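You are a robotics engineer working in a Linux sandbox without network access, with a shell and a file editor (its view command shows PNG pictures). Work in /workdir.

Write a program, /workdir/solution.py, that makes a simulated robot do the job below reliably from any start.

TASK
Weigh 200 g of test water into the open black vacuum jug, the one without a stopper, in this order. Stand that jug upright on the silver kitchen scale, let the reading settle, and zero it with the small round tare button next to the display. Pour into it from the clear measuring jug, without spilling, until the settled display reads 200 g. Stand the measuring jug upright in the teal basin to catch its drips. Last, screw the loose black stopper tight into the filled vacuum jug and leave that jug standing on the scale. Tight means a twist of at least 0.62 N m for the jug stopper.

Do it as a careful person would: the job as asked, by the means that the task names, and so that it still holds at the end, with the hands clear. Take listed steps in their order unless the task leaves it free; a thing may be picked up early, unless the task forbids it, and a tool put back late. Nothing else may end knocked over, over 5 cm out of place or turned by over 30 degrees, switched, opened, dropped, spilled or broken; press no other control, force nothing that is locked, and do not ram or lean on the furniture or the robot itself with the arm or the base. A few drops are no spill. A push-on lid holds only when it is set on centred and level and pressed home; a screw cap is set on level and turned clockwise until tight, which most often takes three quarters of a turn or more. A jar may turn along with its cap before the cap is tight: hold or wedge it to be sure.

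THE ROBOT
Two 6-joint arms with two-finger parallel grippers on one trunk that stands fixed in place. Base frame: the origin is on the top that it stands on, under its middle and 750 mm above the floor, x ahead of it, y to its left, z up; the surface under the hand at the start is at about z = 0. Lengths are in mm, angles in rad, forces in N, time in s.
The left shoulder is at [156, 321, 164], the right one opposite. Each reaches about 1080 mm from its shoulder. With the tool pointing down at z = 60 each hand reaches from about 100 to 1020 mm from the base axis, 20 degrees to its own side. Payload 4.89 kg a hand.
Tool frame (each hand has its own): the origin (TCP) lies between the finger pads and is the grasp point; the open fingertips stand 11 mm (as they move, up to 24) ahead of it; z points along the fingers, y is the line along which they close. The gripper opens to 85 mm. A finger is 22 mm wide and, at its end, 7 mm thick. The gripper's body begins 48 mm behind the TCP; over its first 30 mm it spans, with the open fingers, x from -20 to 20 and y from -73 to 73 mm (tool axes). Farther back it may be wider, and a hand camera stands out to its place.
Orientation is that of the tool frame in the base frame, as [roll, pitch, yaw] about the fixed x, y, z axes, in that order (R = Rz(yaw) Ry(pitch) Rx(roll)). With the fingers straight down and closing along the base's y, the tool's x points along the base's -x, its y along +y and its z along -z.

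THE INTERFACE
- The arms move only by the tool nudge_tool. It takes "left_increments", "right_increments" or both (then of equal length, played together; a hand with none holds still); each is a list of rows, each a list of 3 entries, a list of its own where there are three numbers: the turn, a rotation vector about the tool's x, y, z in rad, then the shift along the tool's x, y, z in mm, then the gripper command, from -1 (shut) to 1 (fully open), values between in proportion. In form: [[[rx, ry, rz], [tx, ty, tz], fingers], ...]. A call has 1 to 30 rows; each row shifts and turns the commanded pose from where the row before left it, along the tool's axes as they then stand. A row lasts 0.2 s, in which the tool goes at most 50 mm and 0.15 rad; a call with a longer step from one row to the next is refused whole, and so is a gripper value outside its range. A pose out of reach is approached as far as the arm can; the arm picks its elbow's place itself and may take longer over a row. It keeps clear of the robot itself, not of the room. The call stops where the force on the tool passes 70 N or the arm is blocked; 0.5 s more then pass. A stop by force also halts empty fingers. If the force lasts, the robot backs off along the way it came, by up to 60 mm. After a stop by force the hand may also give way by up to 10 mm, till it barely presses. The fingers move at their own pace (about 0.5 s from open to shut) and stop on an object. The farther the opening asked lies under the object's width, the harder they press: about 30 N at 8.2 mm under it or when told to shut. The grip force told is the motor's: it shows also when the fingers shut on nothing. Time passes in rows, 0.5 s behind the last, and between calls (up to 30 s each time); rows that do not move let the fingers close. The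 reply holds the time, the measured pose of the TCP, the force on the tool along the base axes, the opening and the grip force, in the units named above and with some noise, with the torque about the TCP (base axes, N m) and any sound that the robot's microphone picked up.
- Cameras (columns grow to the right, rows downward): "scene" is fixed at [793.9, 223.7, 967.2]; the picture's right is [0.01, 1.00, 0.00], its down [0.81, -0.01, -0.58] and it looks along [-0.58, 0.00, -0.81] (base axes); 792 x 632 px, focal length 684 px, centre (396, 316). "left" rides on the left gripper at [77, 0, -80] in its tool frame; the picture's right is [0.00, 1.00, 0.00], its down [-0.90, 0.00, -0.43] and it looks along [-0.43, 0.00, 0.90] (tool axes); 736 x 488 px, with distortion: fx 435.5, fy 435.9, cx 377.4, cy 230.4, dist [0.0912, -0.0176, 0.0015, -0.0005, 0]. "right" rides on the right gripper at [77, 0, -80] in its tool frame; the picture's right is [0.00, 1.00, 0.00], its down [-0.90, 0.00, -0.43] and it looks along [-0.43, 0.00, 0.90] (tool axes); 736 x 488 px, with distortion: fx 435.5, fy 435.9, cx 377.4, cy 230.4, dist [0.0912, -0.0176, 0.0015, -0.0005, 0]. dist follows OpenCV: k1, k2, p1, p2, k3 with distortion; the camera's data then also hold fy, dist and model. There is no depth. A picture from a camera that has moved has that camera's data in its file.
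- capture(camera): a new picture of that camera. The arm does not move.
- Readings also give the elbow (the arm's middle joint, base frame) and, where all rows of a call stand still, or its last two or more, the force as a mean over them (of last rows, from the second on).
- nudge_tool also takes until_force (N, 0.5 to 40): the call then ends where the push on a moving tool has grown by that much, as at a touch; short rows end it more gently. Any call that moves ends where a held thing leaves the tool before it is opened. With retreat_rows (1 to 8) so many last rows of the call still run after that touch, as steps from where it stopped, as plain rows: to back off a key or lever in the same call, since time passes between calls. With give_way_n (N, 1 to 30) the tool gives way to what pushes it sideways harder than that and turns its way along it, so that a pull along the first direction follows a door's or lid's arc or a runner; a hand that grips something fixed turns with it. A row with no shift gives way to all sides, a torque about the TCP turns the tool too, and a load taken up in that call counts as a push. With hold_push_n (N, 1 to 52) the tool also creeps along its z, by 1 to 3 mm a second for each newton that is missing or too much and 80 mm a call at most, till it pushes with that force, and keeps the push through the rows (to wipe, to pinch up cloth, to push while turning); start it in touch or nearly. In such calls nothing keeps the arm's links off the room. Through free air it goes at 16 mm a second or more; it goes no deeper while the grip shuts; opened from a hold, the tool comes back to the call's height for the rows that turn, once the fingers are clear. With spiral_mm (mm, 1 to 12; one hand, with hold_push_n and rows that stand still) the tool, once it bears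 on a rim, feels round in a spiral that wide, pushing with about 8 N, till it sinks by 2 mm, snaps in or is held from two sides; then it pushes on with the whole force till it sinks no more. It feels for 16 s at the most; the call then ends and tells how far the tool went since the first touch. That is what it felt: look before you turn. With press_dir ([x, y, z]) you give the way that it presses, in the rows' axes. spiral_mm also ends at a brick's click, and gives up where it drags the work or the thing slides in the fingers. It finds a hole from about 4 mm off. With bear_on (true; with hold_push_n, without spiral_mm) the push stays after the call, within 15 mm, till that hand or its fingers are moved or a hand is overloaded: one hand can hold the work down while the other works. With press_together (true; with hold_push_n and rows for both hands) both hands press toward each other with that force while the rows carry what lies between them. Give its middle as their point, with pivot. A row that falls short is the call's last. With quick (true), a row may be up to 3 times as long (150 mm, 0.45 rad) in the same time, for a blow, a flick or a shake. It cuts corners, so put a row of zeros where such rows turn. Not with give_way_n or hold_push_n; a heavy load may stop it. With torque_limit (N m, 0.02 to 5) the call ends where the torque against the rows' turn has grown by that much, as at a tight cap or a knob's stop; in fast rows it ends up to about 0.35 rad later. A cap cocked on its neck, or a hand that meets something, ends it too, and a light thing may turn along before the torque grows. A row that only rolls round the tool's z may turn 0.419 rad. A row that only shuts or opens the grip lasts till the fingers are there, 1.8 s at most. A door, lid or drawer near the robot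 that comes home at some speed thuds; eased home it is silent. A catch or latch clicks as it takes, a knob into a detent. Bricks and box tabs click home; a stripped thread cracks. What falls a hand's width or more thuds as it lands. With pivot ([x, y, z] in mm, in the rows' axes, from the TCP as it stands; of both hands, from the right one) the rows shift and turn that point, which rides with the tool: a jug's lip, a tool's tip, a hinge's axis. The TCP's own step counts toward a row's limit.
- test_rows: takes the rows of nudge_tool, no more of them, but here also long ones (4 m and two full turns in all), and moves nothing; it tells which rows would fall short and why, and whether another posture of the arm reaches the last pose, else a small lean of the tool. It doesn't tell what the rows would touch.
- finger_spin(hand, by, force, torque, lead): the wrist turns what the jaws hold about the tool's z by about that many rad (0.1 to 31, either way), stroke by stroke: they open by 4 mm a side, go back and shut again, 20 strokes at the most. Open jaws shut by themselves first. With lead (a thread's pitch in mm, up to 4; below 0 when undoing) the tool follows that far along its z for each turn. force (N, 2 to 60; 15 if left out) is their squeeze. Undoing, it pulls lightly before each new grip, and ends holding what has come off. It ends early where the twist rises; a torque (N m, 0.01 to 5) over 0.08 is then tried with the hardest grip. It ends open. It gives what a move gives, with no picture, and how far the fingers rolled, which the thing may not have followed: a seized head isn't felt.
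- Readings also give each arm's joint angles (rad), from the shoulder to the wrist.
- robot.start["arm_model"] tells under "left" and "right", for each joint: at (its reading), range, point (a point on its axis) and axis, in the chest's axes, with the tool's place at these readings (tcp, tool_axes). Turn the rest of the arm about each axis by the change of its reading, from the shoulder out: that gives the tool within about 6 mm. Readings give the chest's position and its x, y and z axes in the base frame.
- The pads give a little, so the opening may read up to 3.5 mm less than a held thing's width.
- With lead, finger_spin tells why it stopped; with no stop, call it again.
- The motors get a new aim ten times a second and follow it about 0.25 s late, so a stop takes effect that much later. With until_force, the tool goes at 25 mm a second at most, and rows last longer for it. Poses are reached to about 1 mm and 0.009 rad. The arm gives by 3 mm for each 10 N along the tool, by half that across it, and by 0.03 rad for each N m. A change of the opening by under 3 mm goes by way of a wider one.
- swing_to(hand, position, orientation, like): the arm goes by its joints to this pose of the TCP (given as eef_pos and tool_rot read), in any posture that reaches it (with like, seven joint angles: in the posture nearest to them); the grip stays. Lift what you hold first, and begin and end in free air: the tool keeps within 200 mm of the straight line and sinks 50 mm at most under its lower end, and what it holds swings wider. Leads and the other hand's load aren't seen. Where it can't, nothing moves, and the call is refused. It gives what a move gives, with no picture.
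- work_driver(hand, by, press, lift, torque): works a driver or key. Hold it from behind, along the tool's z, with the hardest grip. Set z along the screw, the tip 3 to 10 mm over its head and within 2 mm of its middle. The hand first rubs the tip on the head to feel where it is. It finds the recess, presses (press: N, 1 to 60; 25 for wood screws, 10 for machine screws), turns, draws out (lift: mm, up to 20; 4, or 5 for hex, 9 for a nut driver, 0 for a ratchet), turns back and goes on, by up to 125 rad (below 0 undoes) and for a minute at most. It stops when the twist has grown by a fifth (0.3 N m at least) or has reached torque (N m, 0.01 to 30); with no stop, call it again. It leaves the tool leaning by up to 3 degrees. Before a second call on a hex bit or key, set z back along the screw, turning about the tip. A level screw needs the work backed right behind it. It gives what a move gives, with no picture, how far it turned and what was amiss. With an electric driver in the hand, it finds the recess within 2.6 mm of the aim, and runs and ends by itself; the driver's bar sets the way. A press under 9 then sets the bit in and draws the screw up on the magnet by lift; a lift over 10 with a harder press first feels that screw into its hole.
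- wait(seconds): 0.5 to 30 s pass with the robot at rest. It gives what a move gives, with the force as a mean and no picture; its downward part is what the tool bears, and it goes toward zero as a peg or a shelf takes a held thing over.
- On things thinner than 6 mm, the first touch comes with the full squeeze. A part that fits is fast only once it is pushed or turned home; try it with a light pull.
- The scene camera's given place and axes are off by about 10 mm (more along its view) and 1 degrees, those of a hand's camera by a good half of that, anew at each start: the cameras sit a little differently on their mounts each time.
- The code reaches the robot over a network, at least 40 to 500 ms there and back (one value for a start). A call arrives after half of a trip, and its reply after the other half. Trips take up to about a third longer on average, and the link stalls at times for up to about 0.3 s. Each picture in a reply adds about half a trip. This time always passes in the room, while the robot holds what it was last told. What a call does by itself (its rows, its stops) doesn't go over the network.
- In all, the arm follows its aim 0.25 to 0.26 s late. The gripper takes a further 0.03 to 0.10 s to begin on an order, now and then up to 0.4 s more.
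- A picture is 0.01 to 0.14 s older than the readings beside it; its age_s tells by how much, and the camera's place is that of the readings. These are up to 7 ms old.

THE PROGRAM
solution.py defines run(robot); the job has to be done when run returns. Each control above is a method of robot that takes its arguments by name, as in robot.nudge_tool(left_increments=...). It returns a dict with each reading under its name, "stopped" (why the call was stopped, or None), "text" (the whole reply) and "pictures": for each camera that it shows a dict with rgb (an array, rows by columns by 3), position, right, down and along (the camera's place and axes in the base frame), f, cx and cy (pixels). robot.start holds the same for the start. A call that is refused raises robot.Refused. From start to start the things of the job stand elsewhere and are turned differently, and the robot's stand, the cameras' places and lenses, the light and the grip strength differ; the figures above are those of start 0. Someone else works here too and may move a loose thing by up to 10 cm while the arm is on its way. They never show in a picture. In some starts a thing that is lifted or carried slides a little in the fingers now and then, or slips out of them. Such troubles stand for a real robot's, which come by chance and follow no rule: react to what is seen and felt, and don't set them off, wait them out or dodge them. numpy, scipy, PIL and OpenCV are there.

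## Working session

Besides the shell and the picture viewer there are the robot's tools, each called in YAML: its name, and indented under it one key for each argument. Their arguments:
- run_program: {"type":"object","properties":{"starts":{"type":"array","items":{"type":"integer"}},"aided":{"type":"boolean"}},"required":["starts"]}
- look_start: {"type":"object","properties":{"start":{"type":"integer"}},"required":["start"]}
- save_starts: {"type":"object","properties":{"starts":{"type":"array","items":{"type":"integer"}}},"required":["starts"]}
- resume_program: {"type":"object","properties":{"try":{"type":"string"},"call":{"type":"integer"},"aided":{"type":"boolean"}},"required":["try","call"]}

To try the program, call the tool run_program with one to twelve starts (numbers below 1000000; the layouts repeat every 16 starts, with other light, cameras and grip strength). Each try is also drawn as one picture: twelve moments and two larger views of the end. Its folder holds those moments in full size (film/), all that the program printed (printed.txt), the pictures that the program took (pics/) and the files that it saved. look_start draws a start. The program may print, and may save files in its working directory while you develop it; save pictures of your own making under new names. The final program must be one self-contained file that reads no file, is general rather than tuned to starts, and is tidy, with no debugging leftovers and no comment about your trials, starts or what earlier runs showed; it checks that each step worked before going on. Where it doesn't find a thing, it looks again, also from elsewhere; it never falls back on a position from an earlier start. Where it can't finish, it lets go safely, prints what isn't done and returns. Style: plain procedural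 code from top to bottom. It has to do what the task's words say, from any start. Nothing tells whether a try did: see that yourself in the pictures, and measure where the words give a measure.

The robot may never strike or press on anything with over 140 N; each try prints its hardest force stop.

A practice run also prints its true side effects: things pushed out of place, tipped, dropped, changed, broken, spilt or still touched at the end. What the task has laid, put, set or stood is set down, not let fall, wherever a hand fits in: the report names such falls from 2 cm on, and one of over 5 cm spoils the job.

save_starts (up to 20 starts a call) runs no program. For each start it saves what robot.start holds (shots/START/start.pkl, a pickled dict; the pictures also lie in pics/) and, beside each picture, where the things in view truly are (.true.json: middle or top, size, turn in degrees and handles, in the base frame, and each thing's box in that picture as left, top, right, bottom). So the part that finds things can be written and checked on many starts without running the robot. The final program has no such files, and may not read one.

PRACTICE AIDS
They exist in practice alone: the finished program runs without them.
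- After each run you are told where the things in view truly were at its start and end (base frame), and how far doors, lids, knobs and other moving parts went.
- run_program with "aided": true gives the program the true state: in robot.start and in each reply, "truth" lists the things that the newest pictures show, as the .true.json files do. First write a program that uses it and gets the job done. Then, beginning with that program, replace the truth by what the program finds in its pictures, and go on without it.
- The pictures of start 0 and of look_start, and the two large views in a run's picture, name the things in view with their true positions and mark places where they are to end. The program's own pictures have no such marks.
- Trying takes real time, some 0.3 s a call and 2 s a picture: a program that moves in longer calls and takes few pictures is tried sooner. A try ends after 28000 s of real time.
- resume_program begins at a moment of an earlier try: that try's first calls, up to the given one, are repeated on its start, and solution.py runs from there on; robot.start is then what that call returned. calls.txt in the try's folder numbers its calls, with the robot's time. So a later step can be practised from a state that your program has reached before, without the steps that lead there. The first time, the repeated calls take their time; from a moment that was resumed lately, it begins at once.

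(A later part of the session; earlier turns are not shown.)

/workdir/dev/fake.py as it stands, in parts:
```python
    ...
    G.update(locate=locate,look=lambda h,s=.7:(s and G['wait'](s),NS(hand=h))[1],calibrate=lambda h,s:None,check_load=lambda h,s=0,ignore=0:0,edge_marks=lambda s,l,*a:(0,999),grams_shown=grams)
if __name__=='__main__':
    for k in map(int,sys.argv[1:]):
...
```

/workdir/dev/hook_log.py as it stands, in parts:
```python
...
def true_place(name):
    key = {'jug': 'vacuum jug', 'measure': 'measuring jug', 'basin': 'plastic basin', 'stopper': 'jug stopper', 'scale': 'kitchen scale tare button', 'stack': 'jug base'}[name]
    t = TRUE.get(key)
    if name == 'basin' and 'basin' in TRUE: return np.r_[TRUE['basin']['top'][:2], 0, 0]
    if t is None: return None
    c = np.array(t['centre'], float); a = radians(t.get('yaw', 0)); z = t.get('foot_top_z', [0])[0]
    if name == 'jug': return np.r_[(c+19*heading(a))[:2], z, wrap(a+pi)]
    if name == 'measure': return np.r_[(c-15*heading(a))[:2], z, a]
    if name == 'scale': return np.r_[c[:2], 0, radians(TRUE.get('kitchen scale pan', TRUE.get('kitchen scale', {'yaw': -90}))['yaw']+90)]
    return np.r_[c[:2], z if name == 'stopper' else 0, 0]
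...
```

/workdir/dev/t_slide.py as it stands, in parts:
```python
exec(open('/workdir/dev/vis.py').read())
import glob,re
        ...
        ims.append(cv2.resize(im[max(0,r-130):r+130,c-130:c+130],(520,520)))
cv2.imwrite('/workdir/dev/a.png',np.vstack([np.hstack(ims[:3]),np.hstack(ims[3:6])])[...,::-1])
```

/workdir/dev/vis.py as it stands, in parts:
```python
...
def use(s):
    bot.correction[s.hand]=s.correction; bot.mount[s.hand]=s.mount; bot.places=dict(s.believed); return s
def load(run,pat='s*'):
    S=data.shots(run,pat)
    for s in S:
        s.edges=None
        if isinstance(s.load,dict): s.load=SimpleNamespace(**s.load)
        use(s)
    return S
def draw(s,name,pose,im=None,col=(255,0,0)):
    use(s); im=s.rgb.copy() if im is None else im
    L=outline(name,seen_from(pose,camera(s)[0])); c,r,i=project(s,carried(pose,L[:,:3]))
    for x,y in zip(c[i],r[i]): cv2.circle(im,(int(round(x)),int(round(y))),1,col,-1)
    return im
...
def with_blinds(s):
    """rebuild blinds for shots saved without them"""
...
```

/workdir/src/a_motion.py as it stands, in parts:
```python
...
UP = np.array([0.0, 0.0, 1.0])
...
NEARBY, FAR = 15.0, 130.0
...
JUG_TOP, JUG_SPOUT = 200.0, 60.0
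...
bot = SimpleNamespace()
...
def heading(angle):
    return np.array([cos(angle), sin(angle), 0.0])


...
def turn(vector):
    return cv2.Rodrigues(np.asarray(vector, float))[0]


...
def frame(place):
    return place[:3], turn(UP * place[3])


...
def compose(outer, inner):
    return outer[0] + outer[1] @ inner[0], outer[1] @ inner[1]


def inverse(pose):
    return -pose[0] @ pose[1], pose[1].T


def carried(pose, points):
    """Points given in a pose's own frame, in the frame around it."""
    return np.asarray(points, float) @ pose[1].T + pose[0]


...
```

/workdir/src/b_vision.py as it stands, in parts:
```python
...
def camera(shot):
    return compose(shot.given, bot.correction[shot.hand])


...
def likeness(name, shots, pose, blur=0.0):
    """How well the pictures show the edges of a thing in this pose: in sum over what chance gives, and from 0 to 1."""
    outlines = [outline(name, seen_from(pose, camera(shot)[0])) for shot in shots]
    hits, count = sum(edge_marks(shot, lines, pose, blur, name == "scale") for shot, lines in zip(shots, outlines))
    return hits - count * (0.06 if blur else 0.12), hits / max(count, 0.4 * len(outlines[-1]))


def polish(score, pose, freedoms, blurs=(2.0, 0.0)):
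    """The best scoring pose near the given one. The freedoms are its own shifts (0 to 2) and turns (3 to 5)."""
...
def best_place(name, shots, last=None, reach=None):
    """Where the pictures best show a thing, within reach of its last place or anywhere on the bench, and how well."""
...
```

```bash
cd /workdir; cat > dev/t_lean.py <<'E'
exec(open('/workdir/dev/vis.py').read())
import glob
def best_stance(shots, place):
    upright, mouth = frame(place), (JUG_TOP * UP, np.eye(3))
    def score(pose, blur=0.0): return likeness("jug", shots, compose(pose, inverse(mouth)), blur)
    top = compose(upright, mouth)
    guesses = [(top[0] + rise * UP, turn(radians(lean) * heading(a)) @ top[1]) for rise in (0, 12) for lean in (8,14) for a in radians(range(0, 360, 30))]
    guesses = [top] + sorted(guesses, key=lambda p: -score(p, 3.0)[0])[:2]
    best = max((polish(score, g, list(range(6)), (3.0, 1.5, 0.0)) for g in guesses), key=score)
    return compose(best, inverse(mouth)), score(best)[1]
def rep(tag,S):
    for s in S: with_blinds(s)
    use(S[-1]); t=time.time()
    last=bot.places['jug']; 
    p,q=max((best_place('jug',S,np.r_[last[:2],h,last[3]],FAR if len(S)>1 else NEARBY) for h in ((0,9,18) if len(S)>1 else (last[2],))),key=lambda x:x[1])
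    P,q2=best_stance(S,p); ax=P[1][:,2]
    tr=S[-1].truth.get('vacuum jug',{})
    print(tag,len(S),'upright',p[:3],'%.2f'%q,'| foot',P[0],'mouth',carried(P,JUG_TOP*UP),'tilt %.1f to %.0f'%(np.degrees(np.arccos(ax[2])),np.degrees(np.arctan2(ax[1],ax[0]))),'q %.2f'%q2,'centre',carried(P,(19,0,100)),'true',tr.get('centre'),tr.get('tilt'),'%.1fs'%(time.time()-t))
    return P
if __name__=='__main__':
  if len(sys.argv)==1:
    F=load('022_start37','s*_jug'); 
    for k in range(0,len(F),3):
        rep('37 find',F[k:k+2]); P=rep('37 all3',F[k:k+3])
    cv2.imwrite('/workdir/dev/a.png',np.hstack([draw(s,'jug',P) for s in F[-3:-1]])[:,:,::-1])
    rep('37 overview',load('022_start37','s1[67-9]*look_again'))
    rep('44',load('018_start44','s076*'))
    rep('44',load('018_start44','s*r_find_jug')[:2])
  for r in sys.argv[1:]:
    F=load(r,'s*l_find_jug')[:2]; rep(r,F)
    F=load(r,'s*r_find_jug')[:2]
    if F: rep(r+' pan',F)
E
python dev/t_lean.py; python dev/t_lean.py 020_start34 020_start39 020_start43 020_start45 022_start60 022_start47 022_start41 022_start42 022_start52 018_start35 018_start46 018_start32
```

```text
37 find 2 upright [261.37 337.69   0.  ] 0.44 | foot [261.32 342.95  -1.11] mouth [261.61 337.81 198.82] tilt 1.5 to -87 q 0.46 centre [246.55 328.62  98.57] true None None 4.2s
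37 all3 3 upright [261.63 337.51   0.  ] 0.43 | foot [261.37 340.81  -0.07] mouth [261.74 337.07 199.9 ] tilt 1.1 to -84 q 0.45 centre [246.54 327.31  99.73] true None None 8.2s
37 find 2 upright [261.99 207.47   0.  ] 0.30 | foot [260.59 159.41  15.79] mouth [260.22 208.3  209.72] tilt 14.1 to 90 q 0.47 centre [274.89 171.93 115.79] true None None 6.0s
37 all3 3 upright [261.58 207.27   0.  ] 0.31 | foot [263.51 161.42  14.8 ] mouth [260.32 208.48 209.15] tilt 13.6 to 94 q 0.47 centre [276.38 173.03 115.1 ] true None None 9.1s
37 find 2 upright [261.85 207.59   0.  ] 0.30 | foot [259.9  157.92  16.04] mouth [260.22 208.27 209.59] tilt 14.6 to 90 q 0.47 centre [274.62 171.27 115.87] true None None 6.2s
37 all3 3 upright [261.86 207.12   0.  ] 0.31 | foot [262.   159.96  15.12] mouth [260.47 208.26 209.19] tilt 14.0 to 92 q 0.47 centre [275.78 172.27 115.21] true None None 9.1s
37 find 2 upright [262.06 207.36   0.  ] 0.30 | foot [259.71 158.22  16.11] mouth [260.44 208.48 209.69] tilt 14.6 to 89 q 0.46 centre [274.64 171.53 115.91] true None None 5.3s
37 all3 3 upright [261.82 207.21   0.  ] 0.30 | foot [260.82 160.32  15.59] mouth [260.36 208.45 209.71] tilt 13.9 to 91 q 0.46 centre [275.16 172.57 115.61] true None None 7.8s
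37 find 2 upright [261.99 207.75   0.  ] 0.29 | foot [260.1  158.57  16.18] mouth [260.27 208.45 209.86] tilt 14.4 to 90 q 0.47 centre [274.66 171.59 116.08] true None None 4.6s
37 all3 3 upright [261.95 207.29   0.  ] 0.31 | foot [263.97 161.68  14.84] mouth [260.29 208.45 209.26] tilt 13.6 to 94 q 0.47 centre [276.55 173.1  115.2 ] true None None 8.8s
37 overview 8 upright [259.8  207.46   0.  ] 0.31 | foot [260.49 157.13  13.29] mouth [260.62 208.25 206.64] tilt 14.8 to 90 q 0.43 centre [275.01 170.77 113.11] true None None 15.9s
44 1 upright [190.62 208.04  18.  ] 0.35 | foot [214.74 204.23  30.14] mouth [186.53 205.85 228.14] tilt 8.1 to 177 q 0.48 centre [219.41 206.25 131.81] true [220.0, 206.0, 129.0] 9 1.4s
44 2 upright [187.45 202.43  18.  ] 0.39 | foot [186.95 207.82  15.67] mouth [187.37 203.24 215.62] tilt 1.3 to -85 q 0.41 centre [206.16 205.69 115.61] true [207.0, 202.0, 118.0] 0 5.6s
020_start34 2 upright [258.38 292.71   0.  ] 0.45 | foot [260.84 294.37   0.77] mouth [257.99 292.55 200.74] tilt 1.0 to -147 q 0.46 centre [264.59 275.18 100.66] true [262.0, 274.0, 100.0] 0 5.3s
020_start34 pan 2 upright [262.54  26.11  18.  ] 0.40 | foot [259.33  31.56  15.58] mouth [262.37  26.85 215.5 ] tilt 1.6 to -57 q 0.41 centre [279.83  30.08 115.27] true [282.0, 25.0, 118.0] 0 5.2s
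020_start39 2 upright [460.98 288.1    0.  ] 0.49 | foot [457.85 291.27   1.67] mouth [460.66 287.57 201.61] tilt 1.3 to -53 q 0.51 centre [478.13 291.59 101.41] true [481.0, 290.0, 100.0] 0 6.4s
020_start39 pan 2 upright [263.37  28.38  18.  ] 0.40 | foot [259.69  33.49  15.41] mouth [263.19  29.29 215.33] tilt 1.6 to -50 q 0.42 centre [280.43  31.86 115.05] true [282.0, 29.0, 118.0] 0 7.3s
020_start43 2 upright [228.73 321.33   0.  ] 0.43 | foot [229.87 322.72   0.75] mouth [228.45 320.76 200.74] tilt 0.7 to -126 q 0.44 centre [236.42 304.19 100.62] true [235.0, 305.0, 100.0] 0 4.2s
020_start43 pan 2 upright [197.88  52.73  18.  ] 0.38 | foot [196.3   58.69  16.24] mouth [197.57  53.23 216.16] tilt 1.6 to -77 q 0.40 centre [215.93  56.33 116.09] true [216.0, 53.0, 118.0] 0 5.9s
020_start45 2 upright [251.83 221.91   0.  ] 0.41 | foot [250.84 217.45   1.56] mouth [251.1  221.72 201.52] tilt 1.2 to 86 q 0.45 centre [232.12 217.23 101.62] true [233.0, 218.0, 100.0] 0 5.9s
020_start45 pan 2 upright [211.03   2.45  18.  ] 0.39 | foot [209.7    7.04  16.77] mouth [211.26   2.73 216.72] tilt 1.3 to -70 q 0.41 centre [229.47   5.34 116.6 ] true [231.0, 2.0, 118.0] 0 6.0s
022_start60 2 upright [338.79 518.57   0.  ] 0.43 | foot [341.53 519.3    1.07] mouth [338.37 518.2  201.04] tilt 1.0 to -161 q 0.44 centre [323.24 527.8  100.84] true None None 5.9s
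022_start60 pan 2 upright [179.71 200.71  18.  ] 0.42 | foot [177.68 205.02  17.18] mouth [179.85 200.89 217.12] tilt 1.3 to -62 q 0.43 centre [197.52 206.   117.01] true None None 5.5s
022_start47 2 upright [332.88 515.8    0.  ] 0.43 | foot [335.32 514.5   -1.38] mouth [332.98 516.39 198.59] tilt 0.9 to 141 q 0.44 centre [329.41 533.85  98.38] true None None 5.6s
022_start47 pan 2 upright [166.2  203.59  18.  ] 0.37 | foot [166.01 209.35  16.52] mouth [166.5  203.95 216.44] tilt 1.6 to -85 q 0.39 centre [185.25 206.93 116.44] true None None 5.0s
022_start41 2 upright [356.91 380.64   0.  ] 0.47 | foot [358.81 384.94  -0.83] mouth [357.19 380.64 199.12] tilt 1.3 to -111 q 0.48 centre [375.97 376.62  99.15] true None None 5.4s
022_start41 pan 2 upright [262.12 166.59  18.  ] 0.41 | foot [261.84 170.88  19.6 ] mouth [262.25 166.01 219.54] tilt 1.4 to -85 q 0.42 centre [281.04 168.93 119.54] true None None 5.8s
022_start42 2 upright [289.03 416.16   0.  ] 0.43 | foot [290.47 413.85  -1.57] mouth [289.34 416.55 198.41] tilt 0.8 to 113 q 0.44 centre [290.32 434.19  98.17] true None None 5.8s
022_start42 pan 2 upright [259.99 136.76  18.  ] 0.41 | foot [261.17 141.81  18.23] mouth [259.82 136.53 218.16] tilt 1.6 to -104 q 0.43 centre [279.49 139.39 118.33] true None None 5.4s
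022_start52 2 upright [324.55 443.95   0.  ] 0.42 | foot [322.79 440.72   1.53] mouth [324.09 443.89 201.5 ] tilt 1.0 to 68 q 0.44 centre [305.44 448.39 101.54] true None None 5.2s
022_start52 pan 1 upright [203.92 200.84  18.  ] 0.47 | foot [201.56 201.04  18.85] mouth [203.59 200.84 218.84] tilt 0.6 to -6 q 0.48 centre [221.57 200.89 118.66] true None None 0.9s
018_start35 2 upright [239.34 315.23   0.  ] 0.45 | foot [239.97 314.83   0.06] mouth [239.24 315.27 200.06] tilt 0.2 to 149 q 0.45 centre [235.07 333.5  100.  ] true [235.0, 332.0, 100.0] 0 5.6s
018_start35 pan 2 upright [194.42  54.94  18.  ] 0.39 | foot [194.21  60.7   16.92] mouth [194.67  55.03 216.84] tilt 1.6 to -85 q 0.41 centre [213.44  57.96 116.84] true [214.0, 55.0, 118.0] 0 6.6s
018_start46 2 upright [358.28 184.95   0.  ] 0.49 | foot [357.89 187.26   0.21] mouth [358.19 184.82 200.19] tilt 0.7 to -83 q 0.50 centre [374.86 177.22 100.07] true [375.0, 176.0, 100.0] 0 5.6s
018_start46 pan 2 upright [230.13 -46.08  18.  ] 0.41 | foot [230.68 -40.11  17.33] mouth [229.93 -46.15 217.23] tilt 1.7 to -97 q 0.44 centre [249.3  -43.38 117.34] true [249.0, -46.0, 118.0] 0 6.2s
018_start32 2 upright [328.54 396.01   0.  ] 0.47 | foot [327.52 396.77  -0.74] mouth [328.72 396.1  199.26] tilt 0.4 to -29 q 0.47 centre [347.1  397.29  99.15] true [346.0, 396.0, 100.0] 0 5.7s
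018_start32 pan 2 upright [261.53 181.07  18.  ] 0.41 | foot [262.81 185.59  18.11] mouth [261.38 180.87 218.05] tilt 1.4 to -107 q 0.42 centre [281.07 184.15 118.23] true [281.0, 180.0, 118.0] 0 5.9s
```

```bash
cd /workdir
cat > dev/t_top.py <<'E'
exec(open('/workdir/dev/vis.py').read())
ims=[]
for r in sys.argv[1:]:
    for s in load(r,'s*l_confirm_jug'):
        use(s)
        if bot.places['stopper'][2]<100: continue
        with_blinds(s); t=s.places['jug']; last=bot.places['jug']
        p,q=best_place('jug',[s],last,NEARBY); p2,q2=best_place('stopper',[s],bot.places['stopper'],NEARBY)
        ref=last if t is None else t
        print(r,s.file[-22:],'cam z %.0f'%camera(s)[0][2],'truth' if t is not None else 'prior','prior',(last-ref)[:2],'jug',(p-ref)[:2],'%.2f'%q,'stopper',(p2-ref)[:2],'%.2f'%q2, 'z',bot.places['stopper'][2].round(1), s.truth.get('jug stopper',{}).get('centre'), s.truth.get('jug stopper',{}).get('tilt'))
        if r[-2:]=='41': ims.append(draw(s,'stopper',frame(p2),draw(s,'jug',frame(p)),(0,255,0)))
cv2.imwrite('/workdir/dev/a.png',np.hstack(ims[:2])[:,:,::-1])
E
python dev/t_top.py 020_start34 020_start39 020_start43 020_start45 018_start35 018_start46 018_start32 022_start60 022_start47 022_start41 022_start42 022_start52
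```

```text
020_start34 s491_l_confirm_jug.pkl cam z 372 truth prior [-0.09  0.25] jug [1.64 2.8 ] 0.31 stopper [ 2.14 -1.78] 0.53 z 206.0 [263.0, 26.0, 222.0] 0
020_start34 s530_l_confirm_jug.pkl cam z 404 truth prior [ 0.69 -1.52] jug [2.21 0.33] 0.37 stopper [-1.3   1.74] 0.55 z 203.9 [265.0, 30.0, 219.0] 0
020_start39 s441_l_confirm_jug.pkl cam z 379 truth prior [-0.93 -1.44] jug [-0.03  0.48] 0.33 stopper [ 1.8  -2.57] 0.56 z 206.6 [266.0, 29.0, 222.0] 0
020_start39 s479_l_confirm_jug.pkl cam z 410 truth prior [-0.02 -0.51] jug [ 0.08 -0.54] 0.37 stopper [-2.92  0.69] 0.51 z 204.4 [266.0, 31.0, 219.0] 0
020_start43 s648_l_confirm_jug.pkl cam z 383 truth prior [-0.06 -0.17] jug [ 1.66 -0.01] 0.33 stopper [ 1.66 -3.7 ] 0.62 z 208.3 [198.0, 53.0, 222.0] 0
020_start43 s688_l_confirm_jug.pkl cam z 413 truth prior [ 0.67 -1.35] jug [ 1.55 -1.44] 0.37 stopper [-1.89 -0.33] 0.55 z 205.5 [199.0, 53.0, 219.0] 0
020_start45 s659_l_confirm_jug.pkl cam z 370 truth prior [-0.36 -1.41] jug [-0.76  3.48] 0.31 stopper [ 0.64 -1.47] 0.56 z 206.7 [212.0, 3.0, 222.0] 0
020_start45 s698_l_confirm_jug.pkl cam z 401 truth prior [-0.78 -1.17] jug [1.28 1.54] 0.35 stopper [-1.62  3.38] 0.53 z 204.2 [213.0, 9.0, 219.0] 0
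018_start35 s388_l_confirm_jug.pkl cam z 376 truth prior [-0.38 -0.43] jug [-1.47  2.17] 0.31 stopper [-0.19 -1.48] 0.58 z 205.6 [195.0, 55.0, 222.0] 0
018_start35 s425_l_confirm_jug.pkl cam z 405 truth prior [-0.25 -0.75] jug [-0.5   0.04] 0.36 stopper [-2.78  1.42] 0.59 z 202.5 [195.0, 57.0, 219.0] 0
018_start46 s502_l_confirm_jug.pkl cam z 362 truth prior [ 0.94 -1.29] jug [-1.42  1.76] 0.28 stopper [-0.52 -0.1 ] 0.57 z 206.0 [230.0, -45.0, 222.0] 0
018_start46 s537_l_confirm_jug.pkl cam z 394 truth prior [-0.18 -1.86] jug [-0.55 -0.03] 0.35 stopper [-3.32  1.71] 0.59 z 203.6 [230.0, -41.0, 219.0] 0
018_start32 s355_l_confirm_jug.pkl cam z 372 truth prior [-0.23  0.68] jug [1.52 0.48] 0.33 stopper [ 4.2  -1.14] 0.54 z 206.1 [262.0, 181.0, 222.0] 0
018_start32 s394_l_confirm_jug.pkl cam z 401 truth prior [ 0.58 -0.19] jug [2.24 0.12] 0.37 stopper [-0.96  0.16] 0.53 z 203.6 [263.0, 182.0, 219.0] 0
022_start60 s495_l_confirm_jug.pkl cam z 370 prior prior [0. 0.] jug [-1.34  0.31] 0.30 stopper [ 1.9  -2.94] 0.57 z 206.8 None None
022_start60 s533_l_confirm_jug.pkl cam z 400 prior prior [0. 0.] jug [-1.3   2.03] 0.37 stopper [-2.93  4.  ] 0.57 z 205.0 None None
022_start47 s534_l_confirm_jug.pkl cam z 378 prior prior [0. 0.] jug [-0.16  2.38] 0.33 stopper [ 0.42 -1.37] 0.57 z 207.1 None None
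022_start47 s570_l_confirm_jug.pkl cam z 406 prior prior [0. 0.] jug [-0.45  1.68] 0.37 stopper [-3.09  3.07] 0.53 z 204.0 None None
022_start41 s443_l_confirm_jug.pkl cam z 367 prior prior [0. 0.] jug [2.89 6.92] 0.30 stopper [ 3.78 -1.43] 0.52 z 206.0 None None
022_start41 s521_l_confirm_jug.pkl cam z 367 prior prior [0. 0.] jug [1.81 1.04] 0.31 stopper [ 3.2 -0.6] 0.53 z 206.0 None None
022_start41 s562_l_confirm_jug.pkl cam z 399 prior prior [0. 0.] jug [1.52 2.61] 0.37 stopper [-1.39  3.51] 0.59 z 204.3 None None
022_start42 s404_l_confirm_jug.pkl cam z 371 prior prior [0. 0.] jug [2.45 2.64] 0.32 stopper [4.06 0.94] 0.53 z 205.7 None None
022_start42 s445_l_confirm_jug.pkl cam z 401 prior prior [0. 0.] jug [1.32 1.39] 0.34 stopper [-1.47  2.55] 0.58 z 203.2 None None
022_start52 s444_l_confirm_jug.pkl cam z 367 prior prior [0. 0.] jug [-0.41  2.93] 0.30 stopper [-0.37 -1.42] 0.57 z 207.0 None None
022_start52 s485_l_confirm_jug.pkl cam z 396 prior prior [0. 0.] jug [-0.2   2.27] 0.38 stopper [-2.15  3.03] 0.52 z 203.2 None None
```

View /workdir/dev/a.png

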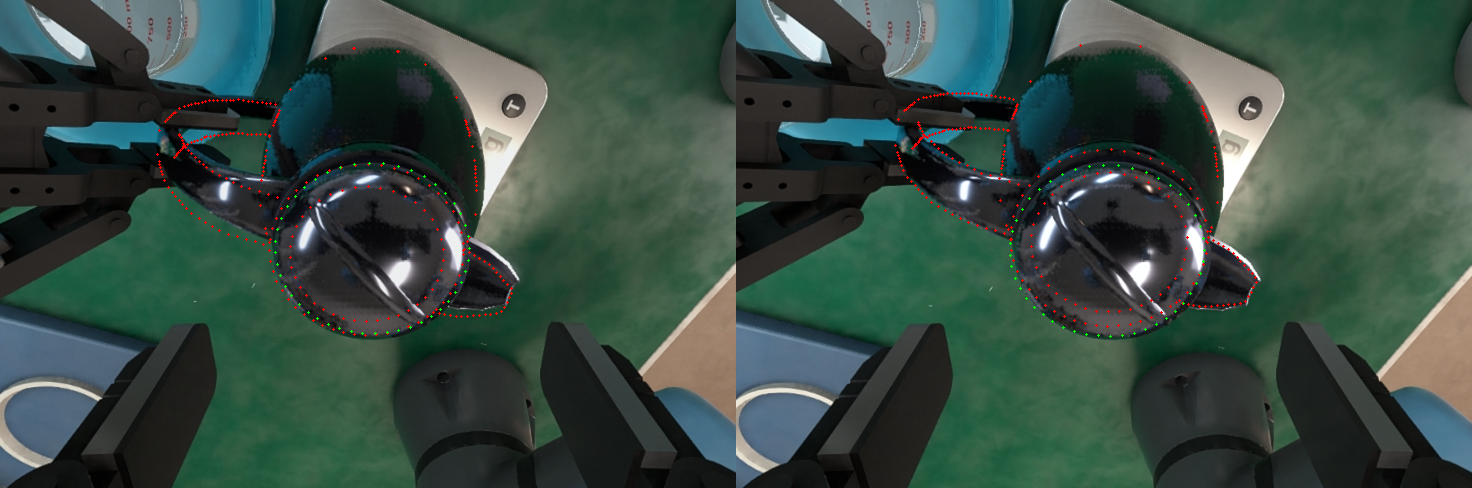

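```bash
cd /workdir; cat > dev/sim_dash.py <<'E'
import numpy as np, itertools
rng=np.random.default_rng(1)
def one(dw,inc0,grow,cap,back,frac):
    creep=rng.choice([0,0,.15,.3]); t0=rng.uniform(-.1,.4); m=rng.uniform(1,7.4); e=rng.uniform(-.4,.3); k=rng.uniform(1.3,1.8); slid=0; dry=0; acc=rng.uniform(); sl=rng.choice([0,.05])
    for n in range(70):
        M=round(m)
        if M<=0: return -M,n
        if rng.uniform()<sl: s=rng.uniform(2,5); slid+=s; e-=s
        est=slid+rng.normal(0,.6)
        if est>2.4: e+=est-back; slid-=est
        T=round(dw*M/.2)*.2
        acc+=(k*max(0,e+rng.normal(0,.2)))**1.5*max(T+t0,.05); d=int(acc); acc-=d
        m-=d; e-=d/21+creep; slid+=creep
        dry=dry+1 if d==0 else 0
        if d<M*frac: e+=min(inc0+grow*dry,cap)
    return -99,70
for p in [(.4,.25,0,.25,1.5,1/3),(.4,.25,0,.25,3,1/3),(.3,.2,.05,.5,3,1/3),(.2,.2,.05,.5,3,1/3),(.2,.25,.05,.5,3,1/3),(.2,.2,.05,.45,3.5,1/4),(.2,.15,.05,.5,3,1/3),(.2,.3,0,.5,3,1/3),(.2,.4,0,.5,3,1/3),(.2,.35,0,.5,3.5,1/4),(.12,.2,.05,.5,3,1/3),(.12,.4,0,.5,3,1/3),(.1,.4,0,.5,3.5,1/4)]:
    R=np.array([one(*p) for _ in range(4000)])
    print(np.round(p,2),'exact %.3f +1 %.3f +2 %.3f more %.3f stuck %.3f  n mean %.1f p95 %d'%((R[:,0]==0).mean(),(R[:,0]==1).mean(),(R[:,0]==2).mean(),(R[:,0]>2).mean(),(R[:,0]<0).mean(),R[:,1].mean(),np.percentile(R[:,1],95)))
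E
python dev/sim_dash.py
```

```text
[0.4  0.25 0.   0.25 1.5  0.33] exact 0.814 +1 0.111 +2 0.037 more 0.031 stuck 0.006  n mean 11.4 p95 27
[0.4  0.25 0.   0.25 3.   0.33] exact 0.680 +1 0.034 +2 0.001 more 0.001 stuck 0.284  n mean 27.4 p95 70
[0.3  0.2  0.05 0.5  3.   0.33] exact 0.941 +1 0.029 +2 0.001 more 0.000 stuck 0.030  n mean 15.9 p95 49
[0.2  0.2  0.05 0.5  3.   0.33] exact 0.936 +1 0.028 +2 0.001 more 0.000 stuck 0.035  n mean 17.0 p95 58
[0.2  0.25 0.05 0.5  3.   0.33] exact 0.947 +1 0.031 +2 0.001 more 0.000 stuck 0.022  n mean 14.3 p95 42
[0.2  0.2  0.05 0.45 3.5  0.25] exact 0.863 +1 0.019 +2 0.001 more 0.000 stuck 0.117  n mean 22.5 p95 70
[0.2  0.15 0.05 0.5  3.   0.33] exact 0.933 +1 0.023 +2 0.000 more 0.001 stuck 0.043  n mean 19.2 p95 64
[0.2  0.3  0.   0.5  3.   0.33] exact 0.718 +1 0.024 +2 0.001 more 0.000 stuck 0.258  n mean 26.3 p95 70
[0.2  0.4  0.   0.5  3.   0.33] exact 0.902 +1 0.048 +2 0.001 more 0.000 stuck 0.048  n mean 13.6 p95 66
[0.2  0.35 0.   0.5  3.5  0.25] exact 0.734 +1 0.030 +2 0.000 more 0.000 stuck 0.236  n mean 24.8 p95 70
[0.12 0.2  0.05 0.5  3.   0.33] exact 0.934 +1 0.034 +2 0.002 more 0.000 stuck 0.031  n mean 17.3 p95 52
[0.12 0.4  0.   0.5  3.   0.33] exact 0.875 +1 0.071 +2 0.001 more 0.000 stuck 0.053  n mean 14.8 p95 70
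[0.1  0.4  0.   0.5  3.5  0.25] exact 0.835 +1 0.011 +2 0.000 more 0.000 stuck 0.153  n mean 23.3 p95 70
```

```bash
cd /workdir; sed -i 's/if est>2.4: e+=est-back; slid-=est/if est>2.4: e+=est-min(est,back); slid-=est/' dev/sim_dash.py; python - <<'E'
s=open('/workdir/dev/sim_dash.py').read()
i=s.index('for p in'); j=s.index(':\n',i)
s=s[:i]+'for p in [(dw,i0,g,cap,back,1/3) for dw in (.2,.3) for i0,g in ((.2,.05),(.15,.1),(.1,.1)) for cap in (.5,.7) for back in (3,9)]'+s[j:]
exec(s)
E
```

```text
[0.2  0.2  0.05 0.5  3.   0.33] exact 0.954 +1 0.027 +2 0.001 more 0.000 stuck 0.018  n mean 15.6 p95 44
[0.2  0.2  0.05 0.5  9.   0.33] exact 0.914 +1 0.024 +2 0.000 more 0.000 stuck 0.062  n mean 17.6 p95 70
[0.2  0.2  0.05 0.7  3.   0.33] exact 0.970 +1 0.028 +2 0.001 more 0.000 stuck 0.001  n mean 14.3 p95 36
[0.2  0.2  0.05 0.7  9.   0.33] exact 0.950 +1 0.034 +2 0.001 more 0.000 stuck 0.016  n mean 16.1 p95 45
[0.2  0.15 0.1  0.5  3.   0.33] exact 0.950 +1 0.035 +2 0.000 more 0.000 stuck 0.016  n mean 14.5 p95 39
[0.2  0.15 0.1  0.5  9.   0.33] exact 0.909 +1 0.035 +2 0.001 more 0.000 stuck 0.056  n mean 16.7 p95 70
[0.2  0.15 0.1  0.7  3.   0.33] exact 0.955 +1 0.043 +2 0.001 more 0.000 stuck 0.000  n mean 11.8 p95 26
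[0.2  0.15 0.1  0.7  9.   0.33] exact 0.954 +1 0.037 +2 0.000 more 0.000 stuck 0.009  n mean 13.4 p95 34
[0.2  0.1  0.1  0.5  3.   0.33] exact 0.954 +1 0.025 +2 0.001 more 0.000 stuck 0.020  n mean 15.8 p95 44
[0.2  0.1  0.1  0.5  9.   0.33] exact 0.913 +1 0.025 +2 0.000 more 0.000 stuck 0.061  n mean 18.2 p95 70
[0.2  0.1  0.1  0.7  3.   0.33] exact 0.960 +1 0.039 +2 0.001 more 0.000 stuck 0.001  n mean 13.3 p95 30
[0.2  0.1  0.1  0.7  9.   0.33] exact 0.955 +1 0.035 +2 0.000 more 0.000 stuck 0.010  n mean 14.8 p95 38
[0.3  0.2  0.05 0.5  3.   0.33] exact 0.955 +1 0.025 +2 0.001 more 0.001 stuck 0.018  n mean 14.8 p95 42
[0.3  0.2  0.05 0.5  9.   0.33] exact 0.910 +1 0.026 +2 0.000 more 0.000 stuck 0.063  n mean 17.6 p95 70
[0.3  0.2  0.05 0.7  3.   0.33] exact 0.961 +1 0.036 +2 0.001 more 0.000 stuck 0.001  n mean 13.7 p95 35
[0.3  0.2  0.05 0.7  9.   0.33] exact 0.953 +1 0.029 +2 0.001 more 0.000 stuck 0.017  n mean 15.2 p95 42
[0.3  0.15 0.1  0.5  3.   0.33] exact 0.953 +1 0.035 +2 0.002 more 0.000 stuck 0.011  n mean 13.2 p95 35
[0.3  0.15 0.1  0.5  9.   0.33] exact 0.921 +1 0.033 +2 0.001 more 0.000 stuck 0.046  n mean 15.8 p95 65
[0.3  0.15 0.1  0.7  3.   0.33] exact 0.946 +1 0.050 +2 0.003 more 0.001 stuck 0.000  n mean 11.2 p95 26
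[0.3  0.15 0.1  0.7  9.   0.33] exact 0.947 +1 0.044 +2 0.001 more 0.000 stuck 0.009  n mean 12.8 p95 32
[0.3  0.1  0.1  0.5  3.   0.33] exact 0.951 +1 0.028 +2 0.001 more 0.000 stuck 0.019  n mean 14.9 p95 41
[0.3  0.1  0.1  0.5  9.   0.33] exact 0.913 +1 0.030 +2 0.001 more 0.000 stuck 0.056  n mean 17.6 p95 70
[0.3  0.1  0.1  0.7  3.   0.33] exact 0.946 +1 0.052 +2 0.002 more 0.000 stuck 0.001  n mean 12.6 p95 29
[0.3  0.1  0.1  0.7  9.   0.33] exact 0.947 +1 0.042 +2 0.002 more 0.000 stuck 0.009  n mean 14.2 p95 36
```

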